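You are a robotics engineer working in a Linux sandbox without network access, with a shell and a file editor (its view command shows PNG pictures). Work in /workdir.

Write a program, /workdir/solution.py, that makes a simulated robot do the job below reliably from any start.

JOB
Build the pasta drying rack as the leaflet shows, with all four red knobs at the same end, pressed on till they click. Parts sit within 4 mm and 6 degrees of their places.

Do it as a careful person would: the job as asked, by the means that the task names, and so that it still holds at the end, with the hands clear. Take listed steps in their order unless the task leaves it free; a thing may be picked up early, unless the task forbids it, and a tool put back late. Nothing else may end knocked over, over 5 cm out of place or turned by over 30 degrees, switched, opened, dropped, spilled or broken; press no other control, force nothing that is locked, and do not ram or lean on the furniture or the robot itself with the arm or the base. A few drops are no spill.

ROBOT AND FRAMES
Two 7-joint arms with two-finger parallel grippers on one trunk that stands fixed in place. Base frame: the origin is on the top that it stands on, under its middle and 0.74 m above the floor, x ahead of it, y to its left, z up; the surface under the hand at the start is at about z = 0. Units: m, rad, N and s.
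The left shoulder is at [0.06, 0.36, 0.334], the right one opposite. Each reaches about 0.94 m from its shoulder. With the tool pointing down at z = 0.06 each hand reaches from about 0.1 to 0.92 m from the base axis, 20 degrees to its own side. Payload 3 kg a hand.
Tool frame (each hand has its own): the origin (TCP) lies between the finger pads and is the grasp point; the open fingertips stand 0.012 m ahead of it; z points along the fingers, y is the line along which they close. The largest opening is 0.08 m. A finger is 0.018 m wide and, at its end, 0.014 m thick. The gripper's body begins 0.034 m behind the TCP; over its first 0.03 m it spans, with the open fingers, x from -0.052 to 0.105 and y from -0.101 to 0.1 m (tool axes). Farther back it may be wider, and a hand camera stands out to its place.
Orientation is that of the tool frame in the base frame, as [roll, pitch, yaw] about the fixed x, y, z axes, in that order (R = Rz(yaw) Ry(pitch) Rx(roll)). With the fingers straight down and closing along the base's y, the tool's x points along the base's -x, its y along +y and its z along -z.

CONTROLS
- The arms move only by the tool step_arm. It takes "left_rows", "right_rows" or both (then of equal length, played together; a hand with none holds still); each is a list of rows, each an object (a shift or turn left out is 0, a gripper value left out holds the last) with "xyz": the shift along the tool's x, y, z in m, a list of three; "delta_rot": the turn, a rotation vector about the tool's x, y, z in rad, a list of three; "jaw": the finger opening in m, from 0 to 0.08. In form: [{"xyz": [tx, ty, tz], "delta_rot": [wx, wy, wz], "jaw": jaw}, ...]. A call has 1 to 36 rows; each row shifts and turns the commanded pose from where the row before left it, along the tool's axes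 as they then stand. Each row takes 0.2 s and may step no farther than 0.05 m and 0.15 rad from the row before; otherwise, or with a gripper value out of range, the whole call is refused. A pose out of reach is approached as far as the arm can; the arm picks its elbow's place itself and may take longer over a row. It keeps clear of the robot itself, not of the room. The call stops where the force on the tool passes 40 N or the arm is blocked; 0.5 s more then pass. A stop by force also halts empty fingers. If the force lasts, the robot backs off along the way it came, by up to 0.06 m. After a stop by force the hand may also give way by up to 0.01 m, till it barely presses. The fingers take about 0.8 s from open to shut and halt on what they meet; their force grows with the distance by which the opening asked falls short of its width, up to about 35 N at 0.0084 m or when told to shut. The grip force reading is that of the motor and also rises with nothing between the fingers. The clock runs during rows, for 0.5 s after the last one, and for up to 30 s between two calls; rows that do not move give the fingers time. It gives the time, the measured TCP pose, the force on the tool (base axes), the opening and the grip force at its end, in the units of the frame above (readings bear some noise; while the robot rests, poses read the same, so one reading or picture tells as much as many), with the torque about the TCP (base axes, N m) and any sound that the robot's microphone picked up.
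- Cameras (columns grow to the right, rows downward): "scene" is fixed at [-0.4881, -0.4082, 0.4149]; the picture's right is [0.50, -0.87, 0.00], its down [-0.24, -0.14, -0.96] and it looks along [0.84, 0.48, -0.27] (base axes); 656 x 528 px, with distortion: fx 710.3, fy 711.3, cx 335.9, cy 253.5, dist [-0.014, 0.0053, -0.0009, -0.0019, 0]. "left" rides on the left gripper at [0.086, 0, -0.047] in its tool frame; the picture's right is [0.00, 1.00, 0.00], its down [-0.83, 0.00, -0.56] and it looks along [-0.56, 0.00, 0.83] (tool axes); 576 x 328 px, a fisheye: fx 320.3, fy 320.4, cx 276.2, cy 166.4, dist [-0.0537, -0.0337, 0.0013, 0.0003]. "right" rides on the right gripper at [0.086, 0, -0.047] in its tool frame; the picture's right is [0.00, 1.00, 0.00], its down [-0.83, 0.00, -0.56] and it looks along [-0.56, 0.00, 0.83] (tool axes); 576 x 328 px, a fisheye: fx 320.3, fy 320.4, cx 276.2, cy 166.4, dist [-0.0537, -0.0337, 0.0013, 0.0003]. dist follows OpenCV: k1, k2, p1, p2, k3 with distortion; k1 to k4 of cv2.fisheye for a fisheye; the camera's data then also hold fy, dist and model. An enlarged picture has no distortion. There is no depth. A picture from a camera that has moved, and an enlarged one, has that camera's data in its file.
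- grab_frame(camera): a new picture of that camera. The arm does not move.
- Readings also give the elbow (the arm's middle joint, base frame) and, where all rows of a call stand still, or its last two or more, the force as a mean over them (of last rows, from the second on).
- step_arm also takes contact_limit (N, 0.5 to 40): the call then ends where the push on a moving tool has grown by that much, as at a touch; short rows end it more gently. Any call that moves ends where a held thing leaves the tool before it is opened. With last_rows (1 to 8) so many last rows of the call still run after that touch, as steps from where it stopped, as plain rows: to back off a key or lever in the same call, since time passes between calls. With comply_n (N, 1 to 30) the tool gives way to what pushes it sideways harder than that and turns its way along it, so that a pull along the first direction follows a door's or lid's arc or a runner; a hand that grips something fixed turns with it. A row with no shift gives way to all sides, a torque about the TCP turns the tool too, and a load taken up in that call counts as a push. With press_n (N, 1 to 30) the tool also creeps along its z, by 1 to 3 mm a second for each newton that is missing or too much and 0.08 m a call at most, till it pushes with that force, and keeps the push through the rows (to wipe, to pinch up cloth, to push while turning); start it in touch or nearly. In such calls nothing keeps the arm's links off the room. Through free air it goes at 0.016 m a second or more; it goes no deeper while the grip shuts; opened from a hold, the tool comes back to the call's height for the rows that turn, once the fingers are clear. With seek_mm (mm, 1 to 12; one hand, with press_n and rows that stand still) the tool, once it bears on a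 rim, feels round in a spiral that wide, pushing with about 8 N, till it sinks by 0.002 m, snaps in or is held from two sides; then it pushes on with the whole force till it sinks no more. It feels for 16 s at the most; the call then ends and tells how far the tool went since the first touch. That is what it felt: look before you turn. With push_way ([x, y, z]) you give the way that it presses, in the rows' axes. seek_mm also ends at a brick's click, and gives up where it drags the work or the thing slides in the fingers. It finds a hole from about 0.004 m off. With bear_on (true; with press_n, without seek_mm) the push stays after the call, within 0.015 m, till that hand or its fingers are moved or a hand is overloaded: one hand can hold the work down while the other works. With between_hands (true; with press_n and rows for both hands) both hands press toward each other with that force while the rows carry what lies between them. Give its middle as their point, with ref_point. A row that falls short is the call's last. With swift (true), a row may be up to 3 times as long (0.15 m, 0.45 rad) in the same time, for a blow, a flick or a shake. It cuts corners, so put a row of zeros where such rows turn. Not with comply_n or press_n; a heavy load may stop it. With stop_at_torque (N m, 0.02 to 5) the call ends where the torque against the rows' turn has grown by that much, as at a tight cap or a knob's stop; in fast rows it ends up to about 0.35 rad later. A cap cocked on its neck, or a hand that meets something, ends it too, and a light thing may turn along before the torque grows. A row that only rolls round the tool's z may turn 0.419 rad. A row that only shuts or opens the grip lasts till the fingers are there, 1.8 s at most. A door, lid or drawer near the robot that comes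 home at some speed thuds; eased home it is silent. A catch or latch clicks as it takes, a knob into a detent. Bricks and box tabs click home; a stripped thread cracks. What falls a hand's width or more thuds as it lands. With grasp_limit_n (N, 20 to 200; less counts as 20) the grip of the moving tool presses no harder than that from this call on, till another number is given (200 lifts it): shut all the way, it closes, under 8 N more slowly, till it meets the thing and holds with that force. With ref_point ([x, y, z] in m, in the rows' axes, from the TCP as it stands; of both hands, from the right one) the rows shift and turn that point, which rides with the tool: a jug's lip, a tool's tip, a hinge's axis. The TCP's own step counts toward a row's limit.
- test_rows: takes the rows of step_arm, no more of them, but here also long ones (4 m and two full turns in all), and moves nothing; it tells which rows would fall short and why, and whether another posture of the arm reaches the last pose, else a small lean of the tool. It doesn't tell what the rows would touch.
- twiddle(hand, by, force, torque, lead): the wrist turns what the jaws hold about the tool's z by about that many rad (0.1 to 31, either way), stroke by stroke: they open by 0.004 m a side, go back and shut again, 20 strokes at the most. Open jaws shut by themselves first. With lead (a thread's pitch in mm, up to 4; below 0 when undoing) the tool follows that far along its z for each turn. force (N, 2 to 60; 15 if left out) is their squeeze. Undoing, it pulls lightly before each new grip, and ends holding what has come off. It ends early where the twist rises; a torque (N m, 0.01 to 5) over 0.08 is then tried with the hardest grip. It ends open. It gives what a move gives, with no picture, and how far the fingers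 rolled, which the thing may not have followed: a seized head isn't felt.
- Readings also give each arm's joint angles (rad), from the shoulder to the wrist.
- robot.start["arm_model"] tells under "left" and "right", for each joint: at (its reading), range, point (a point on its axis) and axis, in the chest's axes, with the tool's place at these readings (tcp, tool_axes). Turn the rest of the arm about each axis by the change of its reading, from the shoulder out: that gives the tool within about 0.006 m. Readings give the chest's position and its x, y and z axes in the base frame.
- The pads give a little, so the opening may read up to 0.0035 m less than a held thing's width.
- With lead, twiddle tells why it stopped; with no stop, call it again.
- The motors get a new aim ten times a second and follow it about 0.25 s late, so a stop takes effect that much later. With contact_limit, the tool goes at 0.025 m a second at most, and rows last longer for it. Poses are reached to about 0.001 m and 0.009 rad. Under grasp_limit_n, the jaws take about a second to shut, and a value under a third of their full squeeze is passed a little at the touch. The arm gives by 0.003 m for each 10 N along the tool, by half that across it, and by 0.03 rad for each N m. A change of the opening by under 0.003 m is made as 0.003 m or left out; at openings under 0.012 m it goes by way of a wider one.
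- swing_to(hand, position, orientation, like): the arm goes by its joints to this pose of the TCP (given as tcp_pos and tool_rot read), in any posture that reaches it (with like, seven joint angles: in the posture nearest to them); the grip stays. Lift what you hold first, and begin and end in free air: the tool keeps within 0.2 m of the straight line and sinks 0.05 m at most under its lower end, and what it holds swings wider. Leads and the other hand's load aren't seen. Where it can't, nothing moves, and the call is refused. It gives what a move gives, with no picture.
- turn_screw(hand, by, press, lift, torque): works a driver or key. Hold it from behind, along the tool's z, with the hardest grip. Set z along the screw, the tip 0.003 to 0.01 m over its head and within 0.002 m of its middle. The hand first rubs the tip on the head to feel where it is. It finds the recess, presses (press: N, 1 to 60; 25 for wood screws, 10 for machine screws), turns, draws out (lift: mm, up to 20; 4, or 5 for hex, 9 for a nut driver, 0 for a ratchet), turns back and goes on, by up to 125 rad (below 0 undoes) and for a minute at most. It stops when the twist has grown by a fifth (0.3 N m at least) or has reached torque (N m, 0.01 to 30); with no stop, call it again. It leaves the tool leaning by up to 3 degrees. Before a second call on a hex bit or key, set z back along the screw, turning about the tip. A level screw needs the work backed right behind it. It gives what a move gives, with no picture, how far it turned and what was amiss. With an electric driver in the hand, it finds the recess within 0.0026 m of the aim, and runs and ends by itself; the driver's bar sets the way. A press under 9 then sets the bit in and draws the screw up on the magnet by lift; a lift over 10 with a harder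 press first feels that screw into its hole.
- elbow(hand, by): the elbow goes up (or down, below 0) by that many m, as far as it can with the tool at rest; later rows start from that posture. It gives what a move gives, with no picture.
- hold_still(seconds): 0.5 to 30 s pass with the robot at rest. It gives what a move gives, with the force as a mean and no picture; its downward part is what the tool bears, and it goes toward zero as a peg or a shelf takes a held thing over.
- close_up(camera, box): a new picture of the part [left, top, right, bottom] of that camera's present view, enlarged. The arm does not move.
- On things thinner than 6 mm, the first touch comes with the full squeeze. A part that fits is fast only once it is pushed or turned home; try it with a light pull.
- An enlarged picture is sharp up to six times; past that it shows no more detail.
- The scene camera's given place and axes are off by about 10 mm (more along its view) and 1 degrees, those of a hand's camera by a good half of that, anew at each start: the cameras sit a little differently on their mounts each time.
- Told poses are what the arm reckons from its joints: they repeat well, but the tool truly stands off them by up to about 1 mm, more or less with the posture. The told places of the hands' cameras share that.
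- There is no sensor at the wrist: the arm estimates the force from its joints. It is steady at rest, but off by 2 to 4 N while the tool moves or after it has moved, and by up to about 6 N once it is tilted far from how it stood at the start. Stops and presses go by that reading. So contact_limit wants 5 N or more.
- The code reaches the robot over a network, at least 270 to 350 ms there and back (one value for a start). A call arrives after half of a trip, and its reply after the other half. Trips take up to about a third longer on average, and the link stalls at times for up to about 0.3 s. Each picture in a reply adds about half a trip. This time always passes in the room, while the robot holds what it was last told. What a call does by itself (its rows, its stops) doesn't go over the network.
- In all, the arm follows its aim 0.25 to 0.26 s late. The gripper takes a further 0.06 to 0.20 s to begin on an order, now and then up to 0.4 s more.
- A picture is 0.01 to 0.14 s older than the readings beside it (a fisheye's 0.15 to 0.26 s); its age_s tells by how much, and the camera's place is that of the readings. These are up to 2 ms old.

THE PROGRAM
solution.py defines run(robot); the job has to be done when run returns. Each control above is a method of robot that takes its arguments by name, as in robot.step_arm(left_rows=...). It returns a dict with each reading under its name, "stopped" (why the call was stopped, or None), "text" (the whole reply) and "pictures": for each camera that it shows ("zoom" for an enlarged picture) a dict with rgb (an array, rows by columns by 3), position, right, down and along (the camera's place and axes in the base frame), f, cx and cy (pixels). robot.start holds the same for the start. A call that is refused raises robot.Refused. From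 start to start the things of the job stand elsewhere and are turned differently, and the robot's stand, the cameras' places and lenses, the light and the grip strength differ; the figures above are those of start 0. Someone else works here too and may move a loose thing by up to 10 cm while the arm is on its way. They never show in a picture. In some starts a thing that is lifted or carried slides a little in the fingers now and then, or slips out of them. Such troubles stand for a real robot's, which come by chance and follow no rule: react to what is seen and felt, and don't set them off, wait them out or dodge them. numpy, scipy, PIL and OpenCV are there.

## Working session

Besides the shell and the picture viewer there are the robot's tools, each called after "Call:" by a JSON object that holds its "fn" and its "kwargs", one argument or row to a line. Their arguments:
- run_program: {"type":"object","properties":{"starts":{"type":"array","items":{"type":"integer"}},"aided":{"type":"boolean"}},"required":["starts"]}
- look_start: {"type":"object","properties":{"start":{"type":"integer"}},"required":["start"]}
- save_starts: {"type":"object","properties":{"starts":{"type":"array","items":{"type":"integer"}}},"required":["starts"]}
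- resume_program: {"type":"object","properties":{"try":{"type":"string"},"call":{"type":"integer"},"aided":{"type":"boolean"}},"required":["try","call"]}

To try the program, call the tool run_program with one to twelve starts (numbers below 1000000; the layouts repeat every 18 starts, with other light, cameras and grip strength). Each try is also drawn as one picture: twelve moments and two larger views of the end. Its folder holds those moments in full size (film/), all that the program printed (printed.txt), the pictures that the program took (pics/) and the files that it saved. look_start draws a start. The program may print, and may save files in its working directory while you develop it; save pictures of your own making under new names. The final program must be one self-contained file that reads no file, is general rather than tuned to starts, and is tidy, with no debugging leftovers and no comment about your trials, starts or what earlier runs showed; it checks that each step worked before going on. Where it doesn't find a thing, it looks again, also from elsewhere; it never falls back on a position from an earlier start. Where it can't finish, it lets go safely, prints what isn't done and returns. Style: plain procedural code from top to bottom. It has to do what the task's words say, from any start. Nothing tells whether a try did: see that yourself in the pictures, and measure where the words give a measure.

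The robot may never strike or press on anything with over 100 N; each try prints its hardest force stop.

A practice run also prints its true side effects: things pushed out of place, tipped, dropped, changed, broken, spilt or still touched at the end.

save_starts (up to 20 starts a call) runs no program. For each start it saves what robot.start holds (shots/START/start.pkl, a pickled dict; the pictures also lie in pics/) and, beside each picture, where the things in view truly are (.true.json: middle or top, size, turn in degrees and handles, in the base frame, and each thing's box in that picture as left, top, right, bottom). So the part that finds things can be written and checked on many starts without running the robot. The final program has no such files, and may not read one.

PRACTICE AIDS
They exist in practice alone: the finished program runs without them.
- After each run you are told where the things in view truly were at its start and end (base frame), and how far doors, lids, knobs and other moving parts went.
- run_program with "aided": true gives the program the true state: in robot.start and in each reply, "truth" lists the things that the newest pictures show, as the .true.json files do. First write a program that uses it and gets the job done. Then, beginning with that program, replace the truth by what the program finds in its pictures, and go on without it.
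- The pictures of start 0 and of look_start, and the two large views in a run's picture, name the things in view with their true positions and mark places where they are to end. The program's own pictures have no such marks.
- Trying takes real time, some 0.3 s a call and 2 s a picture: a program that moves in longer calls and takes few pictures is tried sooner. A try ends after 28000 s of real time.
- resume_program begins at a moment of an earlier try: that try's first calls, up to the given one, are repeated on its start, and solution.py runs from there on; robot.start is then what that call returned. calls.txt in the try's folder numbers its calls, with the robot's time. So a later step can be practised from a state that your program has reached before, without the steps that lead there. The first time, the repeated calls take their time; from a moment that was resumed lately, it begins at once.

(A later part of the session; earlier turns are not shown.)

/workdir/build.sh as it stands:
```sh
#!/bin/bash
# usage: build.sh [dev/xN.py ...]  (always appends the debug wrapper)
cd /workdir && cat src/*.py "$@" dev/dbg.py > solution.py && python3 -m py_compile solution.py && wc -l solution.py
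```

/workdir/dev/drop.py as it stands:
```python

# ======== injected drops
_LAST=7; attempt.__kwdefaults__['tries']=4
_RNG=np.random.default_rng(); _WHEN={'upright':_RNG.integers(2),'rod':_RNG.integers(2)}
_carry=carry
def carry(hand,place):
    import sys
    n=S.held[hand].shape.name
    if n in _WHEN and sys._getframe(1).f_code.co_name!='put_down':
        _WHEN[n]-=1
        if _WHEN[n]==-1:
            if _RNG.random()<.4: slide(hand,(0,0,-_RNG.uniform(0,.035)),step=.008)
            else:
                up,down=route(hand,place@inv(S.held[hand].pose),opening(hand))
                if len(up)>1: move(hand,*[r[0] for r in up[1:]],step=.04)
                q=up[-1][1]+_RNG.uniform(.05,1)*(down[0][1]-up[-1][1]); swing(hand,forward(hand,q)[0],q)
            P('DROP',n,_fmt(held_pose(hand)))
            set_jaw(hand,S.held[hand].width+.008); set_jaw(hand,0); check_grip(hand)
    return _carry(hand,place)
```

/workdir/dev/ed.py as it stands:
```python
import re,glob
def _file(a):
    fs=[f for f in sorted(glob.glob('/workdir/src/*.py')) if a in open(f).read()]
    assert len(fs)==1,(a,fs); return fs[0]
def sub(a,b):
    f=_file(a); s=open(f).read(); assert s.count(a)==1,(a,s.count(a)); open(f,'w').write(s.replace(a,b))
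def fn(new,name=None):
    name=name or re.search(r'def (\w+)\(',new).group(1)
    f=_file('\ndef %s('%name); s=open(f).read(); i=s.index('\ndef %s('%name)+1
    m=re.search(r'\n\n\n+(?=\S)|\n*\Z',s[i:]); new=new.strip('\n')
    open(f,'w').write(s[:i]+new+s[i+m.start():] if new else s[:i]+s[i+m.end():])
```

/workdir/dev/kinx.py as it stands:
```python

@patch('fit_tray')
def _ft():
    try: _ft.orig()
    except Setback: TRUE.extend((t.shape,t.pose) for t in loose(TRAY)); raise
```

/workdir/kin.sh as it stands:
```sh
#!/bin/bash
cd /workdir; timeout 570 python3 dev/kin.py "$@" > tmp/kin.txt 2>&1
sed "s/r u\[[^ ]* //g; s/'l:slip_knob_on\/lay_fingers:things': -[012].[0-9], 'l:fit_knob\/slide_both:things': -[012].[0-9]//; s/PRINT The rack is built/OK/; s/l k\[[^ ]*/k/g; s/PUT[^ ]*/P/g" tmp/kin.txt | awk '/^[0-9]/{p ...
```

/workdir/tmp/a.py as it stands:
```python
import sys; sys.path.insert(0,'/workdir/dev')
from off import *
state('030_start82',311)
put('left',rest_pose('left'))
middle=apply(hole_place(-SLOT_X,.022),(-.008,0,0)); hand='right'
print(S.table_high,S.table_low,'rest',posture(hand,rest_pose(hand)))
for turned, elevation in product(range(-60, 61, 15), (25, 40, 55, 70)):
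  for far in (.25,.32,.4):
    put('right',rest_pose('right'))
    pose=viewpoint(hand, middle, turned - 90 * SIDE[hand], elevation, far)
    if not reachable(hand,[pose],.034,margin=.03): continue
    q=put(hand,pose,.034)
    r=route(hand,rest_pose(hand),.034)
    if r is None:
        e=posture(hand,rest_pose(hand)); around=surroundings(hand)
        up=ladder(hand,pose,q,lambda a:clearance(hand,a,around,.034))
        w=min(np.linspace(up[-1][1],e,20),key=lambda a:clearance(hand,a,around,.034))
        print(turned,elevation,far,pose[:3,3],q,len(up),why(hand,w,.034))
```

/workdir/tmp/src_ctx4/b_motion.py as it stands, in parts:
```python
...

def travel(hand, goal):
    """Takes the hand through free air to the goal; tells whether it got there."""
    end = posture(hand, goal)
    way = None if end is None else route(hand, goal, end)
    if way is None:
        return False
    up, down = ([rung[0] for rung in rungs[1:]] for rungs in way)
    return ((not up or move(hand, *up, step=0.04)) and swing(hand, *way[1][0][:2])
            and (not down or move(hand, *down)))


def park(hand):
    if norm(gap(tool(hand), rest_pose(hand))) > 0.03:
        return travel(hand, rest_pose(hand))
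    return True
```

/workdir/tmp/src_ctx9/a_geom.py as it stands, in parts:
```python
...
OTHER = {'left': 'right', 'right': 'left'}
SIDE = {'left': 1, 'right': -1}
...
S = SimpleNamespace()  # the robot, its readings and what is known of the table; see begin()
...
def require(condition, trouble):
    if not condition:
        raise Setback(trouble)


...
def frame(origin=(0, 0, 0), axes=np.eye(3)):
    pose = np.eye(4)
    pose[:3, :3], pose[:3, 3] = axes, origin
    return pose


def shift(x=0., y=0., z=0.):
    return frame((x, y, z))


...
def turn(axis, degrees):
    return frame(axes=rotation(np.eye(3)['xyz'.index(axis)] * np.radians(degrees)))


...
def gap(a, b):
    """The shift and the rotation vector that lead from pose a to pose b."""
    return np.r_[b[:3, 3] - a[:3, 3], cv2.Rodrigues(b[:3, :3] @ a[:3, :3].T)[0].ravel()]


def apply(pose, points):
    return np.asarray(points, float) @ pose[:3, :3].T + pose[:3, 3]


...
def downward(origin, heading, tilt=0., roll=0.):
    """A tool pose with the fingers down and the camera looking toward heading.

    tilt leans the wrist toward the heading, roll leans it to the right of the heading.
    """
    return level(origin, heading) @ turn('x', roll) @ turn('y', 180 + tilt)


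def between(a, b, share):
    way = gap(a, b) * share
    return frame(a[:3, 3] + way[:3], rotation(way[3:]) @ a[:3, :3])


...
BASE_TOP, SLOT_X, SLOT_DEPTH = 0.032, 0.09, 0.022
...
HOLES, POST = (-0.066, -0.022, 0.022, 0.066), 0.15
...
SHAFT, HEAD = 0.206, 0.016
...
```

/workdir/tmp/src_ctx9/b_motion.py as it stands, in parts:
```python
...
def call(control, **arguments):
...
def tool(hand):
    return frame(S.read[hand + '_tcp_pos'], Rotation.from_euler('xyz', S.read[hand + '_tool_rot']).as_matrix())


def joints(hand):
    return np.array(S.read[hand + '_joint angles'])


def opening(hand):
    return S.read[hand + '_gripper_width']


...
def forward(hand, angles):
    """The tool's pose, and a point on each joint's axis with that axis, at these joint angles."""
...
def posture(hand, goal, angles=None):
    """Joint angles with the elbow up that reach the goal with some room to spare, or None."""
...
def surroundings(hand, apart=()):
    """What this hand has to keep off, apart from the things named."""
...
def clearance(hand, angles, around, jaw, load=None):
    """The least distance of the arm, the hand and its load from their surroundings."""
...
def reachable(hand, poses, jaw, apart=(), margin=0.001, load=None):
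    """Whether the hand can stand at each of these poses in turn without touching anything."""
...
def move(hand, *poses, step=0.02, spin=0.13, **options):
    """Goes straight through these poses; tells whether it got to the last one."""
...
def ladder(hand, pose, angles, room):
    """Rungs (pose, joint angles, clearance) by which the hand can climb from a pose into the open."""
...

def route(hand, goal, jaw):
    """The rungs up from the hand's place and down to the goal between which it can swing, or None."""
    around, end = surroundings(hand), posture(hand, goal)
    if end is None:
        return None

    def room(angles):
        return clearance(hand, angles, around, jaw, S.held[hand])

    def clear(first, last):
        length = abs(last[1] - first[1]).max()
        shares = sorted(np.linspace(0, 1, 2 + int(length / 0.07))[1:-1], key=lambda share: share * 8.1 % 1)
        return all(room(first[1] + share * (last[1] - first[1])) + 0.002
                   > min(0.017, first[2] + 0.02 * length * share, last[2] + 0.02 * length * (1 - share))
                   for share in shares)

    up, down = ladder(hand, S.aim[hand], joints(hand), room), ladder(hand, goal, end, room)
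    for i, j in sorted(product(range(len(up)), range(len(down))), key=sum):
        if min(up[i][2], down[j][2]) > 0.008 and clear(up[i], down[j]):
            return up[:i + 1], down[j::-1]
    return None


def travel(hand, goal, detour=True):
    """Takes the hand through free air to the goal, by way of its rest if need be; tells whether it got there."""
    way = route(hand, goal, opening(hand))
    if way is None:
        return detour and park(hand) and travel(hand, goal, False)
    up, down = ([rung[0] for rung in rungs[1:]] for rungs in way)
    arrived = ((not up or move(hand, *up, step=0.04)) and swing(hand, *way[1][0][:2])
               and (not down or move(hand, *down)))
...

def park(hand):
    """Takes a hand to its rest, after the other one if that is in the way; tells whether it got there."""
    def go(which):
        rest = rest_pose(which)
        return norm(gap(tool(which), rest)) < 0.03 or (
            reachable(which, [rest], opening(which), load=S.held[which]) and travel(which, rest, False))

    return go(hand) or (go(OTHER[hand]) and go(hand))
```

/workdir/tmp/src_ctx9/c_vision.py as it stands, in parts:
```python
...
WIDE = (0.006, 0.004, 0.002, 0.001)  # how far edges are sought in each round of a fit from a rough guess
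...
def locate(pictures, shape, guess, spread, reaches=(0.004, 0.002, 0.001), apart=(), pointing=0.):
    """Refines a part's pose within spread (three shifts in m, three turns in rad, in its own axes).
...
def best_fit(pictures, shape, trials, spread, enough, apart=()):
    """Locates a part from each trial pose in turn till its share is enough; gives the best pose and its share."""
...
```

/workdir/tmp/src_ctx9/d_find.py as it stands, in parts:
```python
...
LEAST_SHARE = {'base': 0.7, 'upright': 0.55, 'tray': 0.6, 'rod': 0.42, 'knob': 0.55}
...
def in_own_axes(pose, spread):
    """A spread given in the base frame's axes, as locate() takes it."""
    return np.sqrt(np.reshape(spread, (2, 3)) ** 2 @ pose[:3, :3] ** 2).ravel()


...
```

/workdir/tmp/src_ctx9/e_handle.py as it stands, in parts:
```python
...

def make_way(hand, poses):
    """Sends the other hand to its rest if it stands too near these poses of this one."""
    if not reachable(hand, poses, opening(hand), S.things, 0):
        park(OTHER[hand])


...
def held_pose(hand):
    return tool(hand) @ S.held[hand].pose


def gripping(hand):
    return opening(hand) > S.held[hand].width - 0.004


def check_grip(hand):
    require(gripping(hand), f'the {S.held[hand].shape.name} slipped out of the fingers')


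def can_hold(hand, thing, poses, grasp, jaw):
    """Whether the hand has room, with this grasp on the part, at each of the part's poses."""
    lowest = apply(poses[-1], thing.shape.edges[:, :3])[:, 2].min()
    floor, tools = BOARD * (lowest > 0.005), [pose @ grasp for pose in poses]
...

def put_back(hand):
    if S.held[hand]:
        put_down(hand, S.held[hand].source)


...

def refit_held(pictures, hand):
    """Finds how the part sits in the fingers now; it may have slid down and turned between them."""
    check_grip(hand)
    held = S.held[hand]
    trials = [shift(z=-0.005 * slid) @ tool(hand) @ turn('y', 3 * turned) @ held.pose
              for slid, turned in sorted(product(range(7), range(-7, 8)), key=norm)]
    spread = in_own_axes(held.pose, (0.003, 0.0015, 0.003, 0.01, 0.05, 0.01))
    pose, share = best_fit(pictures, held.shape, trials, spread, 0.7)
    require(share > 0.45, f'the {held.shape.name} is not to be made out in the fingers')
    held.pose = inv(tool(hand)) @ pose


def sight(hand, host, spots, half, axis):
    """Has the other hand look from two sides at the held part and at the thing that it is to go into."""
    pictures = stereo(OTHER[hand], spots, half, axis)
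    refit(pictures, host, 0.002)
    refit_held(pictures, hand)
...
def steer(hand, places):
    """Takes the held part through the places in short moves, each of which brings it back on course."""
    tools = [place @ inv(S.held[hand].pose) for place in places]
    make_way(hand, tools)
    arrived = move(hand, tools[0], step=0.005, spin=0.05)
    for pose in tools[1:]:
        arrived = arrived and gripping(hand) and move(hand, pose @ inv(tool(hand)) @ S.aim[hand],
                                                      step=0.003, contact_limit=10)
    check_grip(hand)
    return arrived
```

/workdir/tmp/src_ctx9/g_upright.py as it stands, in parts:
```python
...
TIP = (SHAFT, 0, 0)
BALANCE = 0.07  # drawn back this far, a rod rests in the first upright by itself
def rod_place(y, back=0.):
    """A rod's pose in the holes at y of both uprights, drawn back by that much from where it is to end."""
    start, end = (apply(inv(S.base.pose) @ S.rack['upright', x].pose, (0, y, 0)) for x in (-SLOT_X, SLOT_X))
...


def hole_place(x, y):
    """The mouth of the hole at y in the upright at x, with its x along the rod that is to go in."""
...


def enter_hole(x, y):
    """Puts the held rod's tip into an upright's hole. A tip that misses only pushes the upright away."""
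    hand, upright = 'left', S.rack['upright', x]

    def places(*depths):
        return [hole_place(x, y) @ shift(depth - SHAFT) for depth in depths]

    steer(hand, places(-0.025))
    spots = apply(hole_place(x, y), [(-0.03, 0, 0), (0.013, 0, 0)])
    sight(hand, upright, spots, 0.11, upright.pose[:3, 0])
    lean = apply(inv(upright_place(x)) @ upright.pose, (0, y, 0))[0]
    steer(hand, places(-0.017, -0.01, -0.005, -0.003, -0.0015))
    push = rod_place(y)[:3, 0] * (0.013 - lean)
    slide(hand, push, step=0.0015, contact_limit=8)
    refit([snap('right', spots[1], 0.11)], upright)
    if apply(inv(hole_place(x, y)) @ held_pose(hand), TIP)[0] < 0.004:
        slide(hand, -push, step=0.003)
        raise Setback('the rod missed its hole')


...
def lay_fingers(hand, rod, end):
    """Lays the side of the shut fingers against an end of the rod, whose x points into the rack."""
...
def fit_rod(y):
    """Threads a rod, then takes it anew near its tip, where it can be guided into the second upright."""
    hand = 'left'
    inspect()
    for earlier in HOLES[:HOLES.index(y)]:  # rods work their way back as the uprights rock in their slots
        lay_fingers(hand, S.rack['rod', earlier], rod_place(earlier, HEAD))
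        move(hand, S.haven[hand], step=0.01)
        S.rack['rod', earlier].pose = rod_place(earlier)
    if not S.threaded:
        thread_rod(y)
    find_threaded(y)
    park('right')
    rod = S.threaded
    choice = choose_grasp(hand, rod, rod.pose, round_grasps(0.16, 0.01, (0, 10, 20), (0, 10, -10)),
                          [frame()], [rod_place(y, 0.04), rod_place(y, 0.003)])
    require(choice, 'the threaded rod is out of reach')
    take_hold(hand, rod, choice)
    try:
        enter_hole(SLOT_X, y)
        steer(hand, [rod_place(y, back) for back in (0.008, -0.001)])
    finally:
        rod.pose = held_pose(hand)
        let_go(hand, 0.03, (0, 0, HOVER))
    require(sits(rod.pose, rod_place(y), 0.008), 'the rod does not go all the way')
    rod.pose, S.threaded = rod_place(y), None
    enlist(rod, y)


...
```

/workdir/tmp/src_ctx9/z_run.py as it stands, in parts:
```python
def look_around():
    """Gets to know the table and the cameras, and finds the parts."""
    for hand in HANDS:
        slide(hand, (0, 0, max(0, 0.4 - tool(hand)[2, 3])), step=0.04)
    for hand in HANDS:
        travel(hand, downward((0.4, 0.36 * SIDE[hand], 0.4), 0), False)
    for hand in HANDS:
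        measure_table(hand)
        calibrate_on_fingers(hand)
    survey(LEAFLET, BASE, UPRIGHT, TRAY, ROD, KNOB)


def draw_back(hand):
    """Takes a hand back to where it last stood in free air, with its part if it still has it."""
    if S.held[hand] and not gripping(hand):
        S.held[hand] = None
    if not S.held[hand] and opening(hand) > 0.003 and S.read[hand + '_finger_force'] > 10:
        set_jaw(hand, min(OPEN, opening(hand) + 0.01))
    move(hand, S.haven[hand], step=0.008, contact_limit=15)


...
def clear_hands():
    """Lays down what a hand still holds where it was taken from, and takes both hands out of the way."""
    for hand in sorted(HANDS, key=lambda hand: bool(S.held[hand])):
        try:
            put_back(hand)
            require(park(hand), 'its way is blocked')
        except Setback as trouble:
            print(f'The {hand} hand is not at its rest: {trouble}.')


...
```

```bash
cd /workdir && cat > tmp/e1.py <<'EOF'
import sys; sys.path.insert(0,'/workdir/dev')
from ed import *
fn('''
def swing(hand, goal, angles, halvings=3):
    """Swings the arm by its joints; in two halves where the tool would stray too far for one swing."""
    middle = (joints(hand) + angles) / 2
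    halfway = forward(hand, middle)[0]
    strays = (norm(gap(between(tool(hand), goal, 0.5), halfway)[:3]) > 0.12
              or halfway[2, 3] < min(tool(hand)[2, 3], goal[2, 3]) - 0.025)
    if not (strays and halvings):
        with suppress(Setback):
            call('swing_to', hand=hand, position=goal[:3, 3].tolist(), like=angles.tolist(),
                 orientation=Rotation.from_matrix(goal[:3, :3]).as_euler('xyz').tolist())
            S.aim[hand] = tool(hand) if S.read['stopped'] else goal
            return not S.read['stopped']
    return halvings > 0 and swing(hand, halfway, middle, halvings - 1) and swing(hand, goal, angles, halvings - 1)
''')
fn('''
def rest_pose(hand, aside=0.47):
    return downward((0.38, np.clip(aside * SIDE[hand], S.table_low[1] + 0.14, S.table_high[1] - 0.14), 0.38), 0)
''')
fn('''
def route(hand, goal, jaw):
    """The rungs up from the hand's place, the stops that it swings to and the rungs down to the goal, or None."""
    around, end = surroundings(hand), posture(hand, goal)
    if end is None:
        return None

    def room(angles):
        return clearance(hand, angles, around, jaw, S.held[hand])

    def clear(first, last):
        length = abs(last[1] - first[1]).max()
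        shares = sorted(np.linspace(0, 1, 2 + int(length / 0.07))[1:-1], key=lambda share: share * 8.1 % 1)
        return min(first[2], last[2]) > 0.008 and all(
            room(first[1] + share * (last[1] - first[1])) + 0.002
            > min(0.017, first[2] + 0.02 * length * share, last[2] + 0.02 * length * (1 - share)) for share in shares)

    up, down = ladder(hand, S.aim[hand], joints(hand), room), ladder(hand, goal, end, room)
    for i, j in sorted(product(range(len(up)), range(len(down))), key=sum):
        if clear(up[i], down[j]):
            return up[1:i + 1], [down[j]], down[:j][::-1]
    for pose in (rest_pose(hand, aside) for aside in (0.47, 0.25, 0.05, -0.15)):
        angles = posture(hand, pose)
        if angles is not None:
            stop = pose, angles, room(angles)
            i, j = (next((n for n, rung in enumerate(rungs) if clear(rung, stop)), -1) for rungs in (up, down))
            if min(i, j) >= 0:
                return up[1:i + 1], [stop, down[j]], down[:j][::-1]
    return None
''')
fn('''
def travel(hand, goal):
    """Takes the hand through free air to the goal; tells whether it got there."""
    way = route(hand, goal, opening(hand))
    if way is None:
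        return False
    up, stops, down = way
    arrived = ((not up or move(hand, *(rung[0] for rung in up), step=0.04))
               and all(swing(hand, pose, angles) for pose, angles, _ in stops)
               and (not down or move(hand, *(rung[0] for rung in down))))
    S.haven[hand] = S.aim[hand]
    return arrived


def retire(hand):
    """Takes a hand to its rest; tells whether it got there."""
    rest = rest_pose(hand)
    return norm(gap(tool(hand), rest)) < 0.03 or (
        reachable(hand, [rest], opening(hand), load=S.held[hand]) and travel(hand, rest))
''')
fn('''
def park(hand):
    """Retires a hand, after the other one if that is in the way; tells whether it got there."""
    return retire(hand) or (retire(OTHER[hand]) and retire(hand))
''')
sub("0.4), 0), False)","0.4), 0))")
fn('''
def make_way(hand, poses):
    """Retires the other hand if it stands too near these poses of this one; tells whether there is room."""
    return reachable(hand, poses, opening(hand), S.things, 0) or retire(OTHER[hand])
''')
sub("    make_way(hand, tools)\n","    require(make_way(hand, tools), 'the other hand is in the way')\n")
fn('''
def gripping(hand):
    return opening(hand) > S.held[hand].width - 0.004


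def laden(hand):
    """Whether the hand holds a part; one that has slipped out is struck off."""
    if S.held[hand] and not gripping(hand):
        S.held[hand] = None
    return bool(S.held[hand])
''')
sub('''def put_back(hand):
    if S.held[hand]:''','''def put_back(hand):
    if laden(hand):''')
sub('''        if S.held[hand]:
            return
''','''        if laden(hand):
            return
''')
sub('''    if S.held[hand] and not gripping(hand):
        S.held[hand] = None
    if not S.held[hand] and opening''','''    if not laden(hand) and opening''')
sub("key=lambda hand: bool(S.held[hand])","key=laden")
fn('''
def refit_held(pictures, hand):
    """Finds how the part sits in the fingers now; one that hangs free may have slid and turned between them."""
    check_grip(hand)
    held = S.held[hand]
    spread = in_own_axes(held.pose, (0.003, 0.0015, 0.003, 0.01, 0.05, 0.01))
    pose, share = locate(pictures, held.shape, held_pose(hand), spread, WIDE)
    if share < 0.7 and not S.threaded:
        trials = [frame(0.005 * slid * way) @ tool(hand) @ turn('y', 3 * turned) @ held.pose
                  for slid, turned in sorted(product(range(7), range(-7, 8)), key=norm)
                  for way in (np.array([0, 0, -1]), tool(hand)[:3, 2])]
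        other = best_fit(pictures, held.shape, trials, spread, 0.78)
        pose, share = other if other[1] > share + 0.08 else (pose, share)
    require(share > LEAST_SHARE[held.shape.name], f'the {held.shape.name} is not to be made out in the fingers')
    held.pose = inv(tool(hand)) @ pose
''')
sub('''    for earlier in HOLES[:HOLES.index(y)]:  # rods work their way back as the uprights rock in their slots
        lay_fingers(hand, S.rack['rod', earlier], rod_place(earlier, HEAD))
        move(hand, S.haven[hand], step=0.01)
        S.rack['rod', earlier].pose = rod_place(earlier)
''','''    if not laden(hand):
        for earlier in HOLES[:HOLES.index(y)]:  # rods work their way back as the uprights rock in their slots
            lay_fingers(hand, S.rack['rod', earlier], rod_place(earlier, HEAD))
            move(hand, S.haven[hand], step=0.01)
            S.rack['rod', earlier].pose = rod_place(earlier)
''')
sub('''    try:
        enter_hole(SLOT_X, y)
        steer(hand, [rod_place(y, back) for back in (0.008, -0.001)])
    finally:
''','''    try:
        enter_hole(SLOT_X, y)
        steer(hand, [rod_place(y, back) for back in (0.008, -0.001)])
    except Setback:
        if gripping(hand):
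            steer(hand, [rod_place(y, BALANCE)])
        raise
    finally:
''')
sub('''    steer(hand, places(-0.025))
    spots''','''    too_near = apply(inv(hole_place(x, y)) @ held_pose(hand), TIP)[0] + 0.02
    if too_near > 0:
        steer(hand, [held_pose(hand) @ shift(-too_near)])
    steer(hand, places(-0.025))
    spots''')
EOF
python3 tmp/e1.py && sed -i 's/up,down=route(hand,place@inv(S.held\[hand\].pose),opening(hand))/up,down,_=route(hand,place@inv(S.held[hand].pose),opening(hand))/; s/if len(up)>1: move(hand,\*\[r\[0\] for r in up\[1:\]\],step=.04)/if up: move(hand,*[r[0] for r in up],step=.04)/; s/q=up\[-1\]\[1\]+_RNG.uniform(.05,1)\*(down\[0\]\[1\]-up\[-1\]\[1\])/q=joints(hand)+_RNG.uniform(.05,1)*(down[0][1]-joints(hand))/' dev/drop.py && cat dev/drop.py | sed -n 10,18p; python3 tmp/a.py; sed -n 1,60p dev/kin.py
```

```text
        _WHEN[n]-=1
        if _WHEN[n]==-1:
            if _RNG.random()<.4: slide(hand,(0,0,-_RNG.uniform(0,.035)),step=.008)
            else:
                up,down,_=route(hand,place@inv(S.held[hand].pose),opening(hand))
                if up: move(hand,*[r[0] for r in up],step=.04)
                q=joints(hand)+_RNG.uniform(.05,1)*(down[0][1]-joints(hand)); swing(hand,forward(hand,q)[0],q)
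            P('DROP',n,_fmt(held_pose(hand)))
            set_jaw(hand,S.held[hand].width+.008); set_jaw(hand,0); check_grip(hand)
[0.674 0.79  2.   ] [-2.    -0.606  0.   ] rest [-0.32  -0.704 -0.     2.592 -0.     1.254 -0.32 ]
# kinematic stand-in: python3 dev/kin.py LAYOUT... [-v]
import sys,os; os.environ['OMP_NUM_THREADS']='1'; os.environ['OPENBLAS_NUM_THREADS']='1'; sys.path.insert(0,'/workdir/dev')
from off import *
import time, traceback
cv2.setNumThreads(1)
LAY=pickle.load(open('/workdir/tmp/layouts.pkl','rb'))
def layout(k):
    L=LAY[k]; get=lambda n:[t for t in L if n in t['name']]
    def board(name,part,rel,dyaw):
        b=get(name)
        if b: return level((*b[0]['centre'][:2],0),b[0]['yaw'])
        ps=get(part); yaw=(ps[0]['yaw']+dyaw)%180-180
        return level((*np.mean([p['centre'][:2] for p in ps],0),0),yaw)@shift(-rel)
    U=board('upright board','rack upright',.0775,0); R=board('rod board','drying rod',0,90)
    b=get('rack base')[0]; l=get('leaflet')[0]; t=get('tray')[0]
    th=[(LEAFLET,level((*l['centre'][:2],0),l['yaw'])@shift(y=-.096)),(BASE,level((*b['centre'][:2],BASE_TOP),b['yaw'])),(TRAY,level((*t['centre'][:2],.01),t['yaw']))]
    th+=[(UPRIGHT,U@shift(x,0,.16)) for x in (.045,.11)]+[(ROD,R@shift(-.095,y,.027)) for y in (-.075,-.025,.025,.075)]+[(KNOB,U@shift(x,y,.021)) for x in (-.1,-.04) for y in (-.085,-.025)]
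    yh=np.clip(round((U[1,3]+.318)/.05)*.05,0,.2)+.628
    return th,U,R,yh,(.678 if k in (0,10) else .72)
class Robot:
    class Refused(Exception): pass
    def __init__(s,k): s.start=pickle.load(open('/workdir/shots/%d/start.pkl'%k,'rb')); s.n=0; s.worst=[]
    def at(s,h,q):
        p=forward(h,q)[0]; return {h+'_joint angles':q,h+'_tcp_pos':p[:3,3],h+'_tool_rot':Rotation.from_matrix(p[:3,:3]).as_euler('xyz')}
    def swing_to(s,hand,position,orientation,like):
        s.n+=1; return dict(s.at(hand,np.array(like)),stopped=None,text='')
    def hold_still(s,**k): return dict(stopped=None,text='')
    def step_arm(s,**k):
        s.n+=1; out=dict(stopped=None,text='heard: snap' if 'left_rows' in k and 'right_rows' in k else '')
        for h in HANDS:
            p,q=tool(h),joints(h)
            for r in k.get(h+'_rows',[]):
                if 'jaw' in r: out[h+'_gripper_width']=r['jaw'] or W[0]
                p=p@twist(np.r_[r.get('xyz',[0]*3),r.get('delta_rot',[0]*3)])
                for i in range(30):
                    pose,pts,ax=forward(h,q); e=gap(pose,p)
                    if norm(e)<1e-6: break
                    J=np.vstack([np.cross(ax,pose[:3,3]-pts).T,ax.T]); q=np.clip(q+np.linalg.pinv(J)@e,S.arm[h].low-.03,S.arm[h].high+.03)
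                if norm(e)>2e-3: OUT.append('   SHORT %s %.1f'%(h,norm(e)*1e3))
                if 'xyz' in r:
                    c=clearance(h,q,surroundings(h),opening(h))
                    if c<-.0005: s.worst.append((round(c*1e3,1),h[0]+':'+'/'.join([f.name for f in traceback.extract_stack() if f.name not in ('call','move','slide','step_arm','g')][-2:])+':'+min(why(h,q,opening(h)).items(),key=lambda kv:kv[1][0])[0][3:]))
            if h+'_rows' in k: out.update(s.at(h,q))
        return out
W=[0]; OUT=[]
def patch(name):
    def d(f): f.orig=G.get(name); G[name]=f; return f
    return d
@patch('snap')
def _(hand,point,half): return SimpleNamespace(hand=hand,tool=tool(hand),pose=tool(hand)@S.eye[hand],hands=[hand_blocks(h) for h in HANDS])
@patch('locate')
def _(pictures,shape,guess,*a,**k): return guess,1.
@patch('fit')
def _(views,spread,reaches): return np.zeros(len(spread)),1.
@patch('calibrate_on_fingers')
def _(hand): return True
@patch('measure_table')
def _(hand): G['look_down'](hand,(.38,.36*SIDE[hand],0),.39,.55); S.table_high[:2]=CUR[4],CUR[3]; S.table_low[1]=CUR[3]-1.388
@patch('detect')
def _(pictures,shape,*a,**k): return [note(sh,p) for sh,p in TRUE if sh is shape and G['missing'](sh) and not any(t.shape is sh and norm(t.pose[:3,3]-p[:3,3])<.003 for t in S.things)]
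```

```bash
cd /workdir && nproc && ./kin.sh 0 1 2 3 4 5 6 7 8
```

```text
2

0: 78s 516 calls base [350. 125. -90.] {'l:fit_rod/steer:things': -2.0, 'r:retire/travel:other': -12.3, 'l:fit_rod/lay_fingers:things': -0.7, }   r t[0,0,0][0,0,180] l r[0,-15,0][30,0,0] l r[0,-15,0][20,0,0] l r[0,-15,0] l r[0,30,180] K K k P K k P K OK.
1: 70s 512 calls base [370. 150. -90.] {'l:fit_rod/steer:things': -2.0, 'r:retire/travel:other': -12.1, 'l:fit_rod/lay_fingers:things': -0.7, }   r t[0,0,180] l r[0,-15,0][20,0,0] l r[0,0,0][10,0,0] l r[0,-15,0] l r[0,-15,0] K K K k P K OK.
2: 93s 553 calls base [370.  35. -90.] {'l:fit_rod/lay_fingers:things': -0.7}   r t[0,0,0][0,0,180] l r[0,-15,0][20,0,0] l r[0,-15,0][10,0,0] l r[0,30,180] l r[-11,-20,4] k P K k P K k P K k P K OK.
3: 97s 587 calls base [370.  40. -90.] {'l:fit_rod/lay_fingers:things': -0.7}   r t[0,0,0][0,0,180] l r[0,-15,0][20,0,0] l r[0,-15,0][10,0,0] l r[12,29,-174] r r[0,0,0][-10,0,0] P l r[0,0,0] k P K k P K k P K k P K OK.
4: 69s 486 calls base [350. 105. -90.] {'l:thread_rod/steer:things': -3.1, 'r:retire/travel:other': -12.0, 'l:fit_rod/lay_fingers:things': -0.7, }   r t[0,0,0][0,0,180] l r[10,-15,-3][40,0,0] l r[0,-15,0][20,0,0] l r[0,30,180] l r[0,30,180] K K K k P K OK.
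5: 67s 503 calls base [370. 200. -90.] {'l:fit_rod/steer:things': -2.0, 'r:retire/travel:other': -12.4, 'l:fit_rod/lay_fingers:things': -0.7, }   r t[0,0,0][0,0,180] l r[0,-15,0][20,0,0] l r[0,0,0][10,0,0] l r[0,0,0] l r[0,-15,0] K K K K OK.
6: 74s 492 calls base [370. 110. -90.] {'l:thread_rod/let_go:other': -2.8, 'r:retire/travel:other': -12.3, 'l:fit_rod/lay_fingers:things': -0.7, }   r t[0,0,0][0,0,180] l r[0,-15,0][20,0,0] l r[0,-15,0][10,0,0] l r[12,29,-174] l r[12,29,-174] K K k P K k P K OK.
7: 70s 493 calls base [370.  70. -90.] {'l:fit_rod/lay_fingers:things': -0.7}   r t[0,0,0][0,0,180] l r[10,-15,-3][30,0,0] l r[0,-15,0][10,0,0] l r[0,30,180] l r[0,45,180] K K K k P K OK.
8: 70s 498 calls base [370. 135. -90.] {'r:retire/travel:other': -12.1, 'l:fit_rod/lay_fingers:things': -0.7, }   r t[0,0,0][0,0,180] l r[0,-10,0][20,0,0] l r[0,0,0][10,0,0] l r[0,-15,0] l r[0,30,180] K K K k P K OK.
```

```bash
cd /workdir && ./kin.sh 9 10 11 12 13 14 15 16 17
```

```text
9: 66s 477 calls base [370. 135. -90.] {'r:retire/travel:other': -12.3, 'l:fit_rod/lay_fingers:things': -0.7, }   r t[0,0,0][0,0,180] l r[10,-15,-3][30,0,0] l r[0,0,0][10,0,0] l r[0,-15,0] l r[0,30,180] K K K K OK.
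10: 82s 531 calls base [360. 175. -90.] {'l:fit_rod/steer:things': -2.0, 'r:retire/travel:other': -12.3, 'l:fit_rod/lay_fingers:things': -0.7, }   r t[0,0,0][0,0,180] l r[0,-15,0][20,0,0] l r[0,-15,0][10,0,0] l r[0,30,180] l r[12,29,-174] K K k P K k P K OK.
11: 66s 507 calls base [370. 150. -90.] {'l:fit_rod/steer:things': -2.0, 'r:retire/travel:other': -12.3, 'l:fit_rod/lay_fingers:things': -0.7, }   r t[0,0,0][0,0,180] l r[0,-15,0][20,0,0] l r[0,0,0][10,0,0] l r[0,30,180] l r[12,29,-174] K K K k P K OK.
12: 75s 522 calls base [390.  90. -85.] {'r:retire/travel:other': -3.4, 'l:fit_rod/lay_fingers:things': -0.7}   r t[0,0,0][0,0,180] l r[0,-15,0][20,0,0] l r[0,-15,0][10,0,0] l r[12,29,-174] l r[0,45,180] K k P K k P K k P K OK.
13: 83s 574 calls base [370.  -0. -90.] {}   r t[0,0,0][0,0,180] l r[10,-15,-3][30,0,0] l r[0,-15,0][10,0,0] l r[12,29,-174] r r[0,0,0] P l r[10,0,0][10,0,0] k P K k P K k P K k P K OK.
14: 54s 473 calls base [370. 135. -85.] {'l:fit_rod/lay_fingers:things': -0.7, 'r:retire/travel:other': -3.2, }   r t[0,0,0][0,0,180] l r[0,-15,0][30,0,0] l r[0,-15,0][20,0,0] l r[12,29,-174] l r[0,45,180] K K K K OK.
15: 75s 539 calls base [370.  60. -90.] {'l:fit_rod/lay_fingers:things': -0.7, 'r:retire/travel:other': -12.7}   r t[0,0,0][0,0,180] l r[0,-15,0][20,0,0] l r[0,-15,0][10,0,0] l r[12,29,-174] r r[0,0,0][-10,0,0] P l r[0,-15,0] K k P K k P K k P K OK.
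16: 70s 521 calls base [370.   5. -90.] {}   r t[0,0,0][0,0,180] l r[0,-15,0][20,0,0] l r[0,-15,0][10,0,0] l r[0,30,180] l r[12,29,-174] K k P K k P K k P K OK.
17: 71s 522 calls base [350. 100. -90.] {'r:retire/travel:other': -3.7, 'l:fit_rod/lay_fingers:things': -0.7, }   r t[0,0,180] l r[0,-15,0][30,0,0] l r[0,30,180][10,0,0] l r[12,29,-174] l r[12,29,-174] K k P K k P K k P K OK.
```

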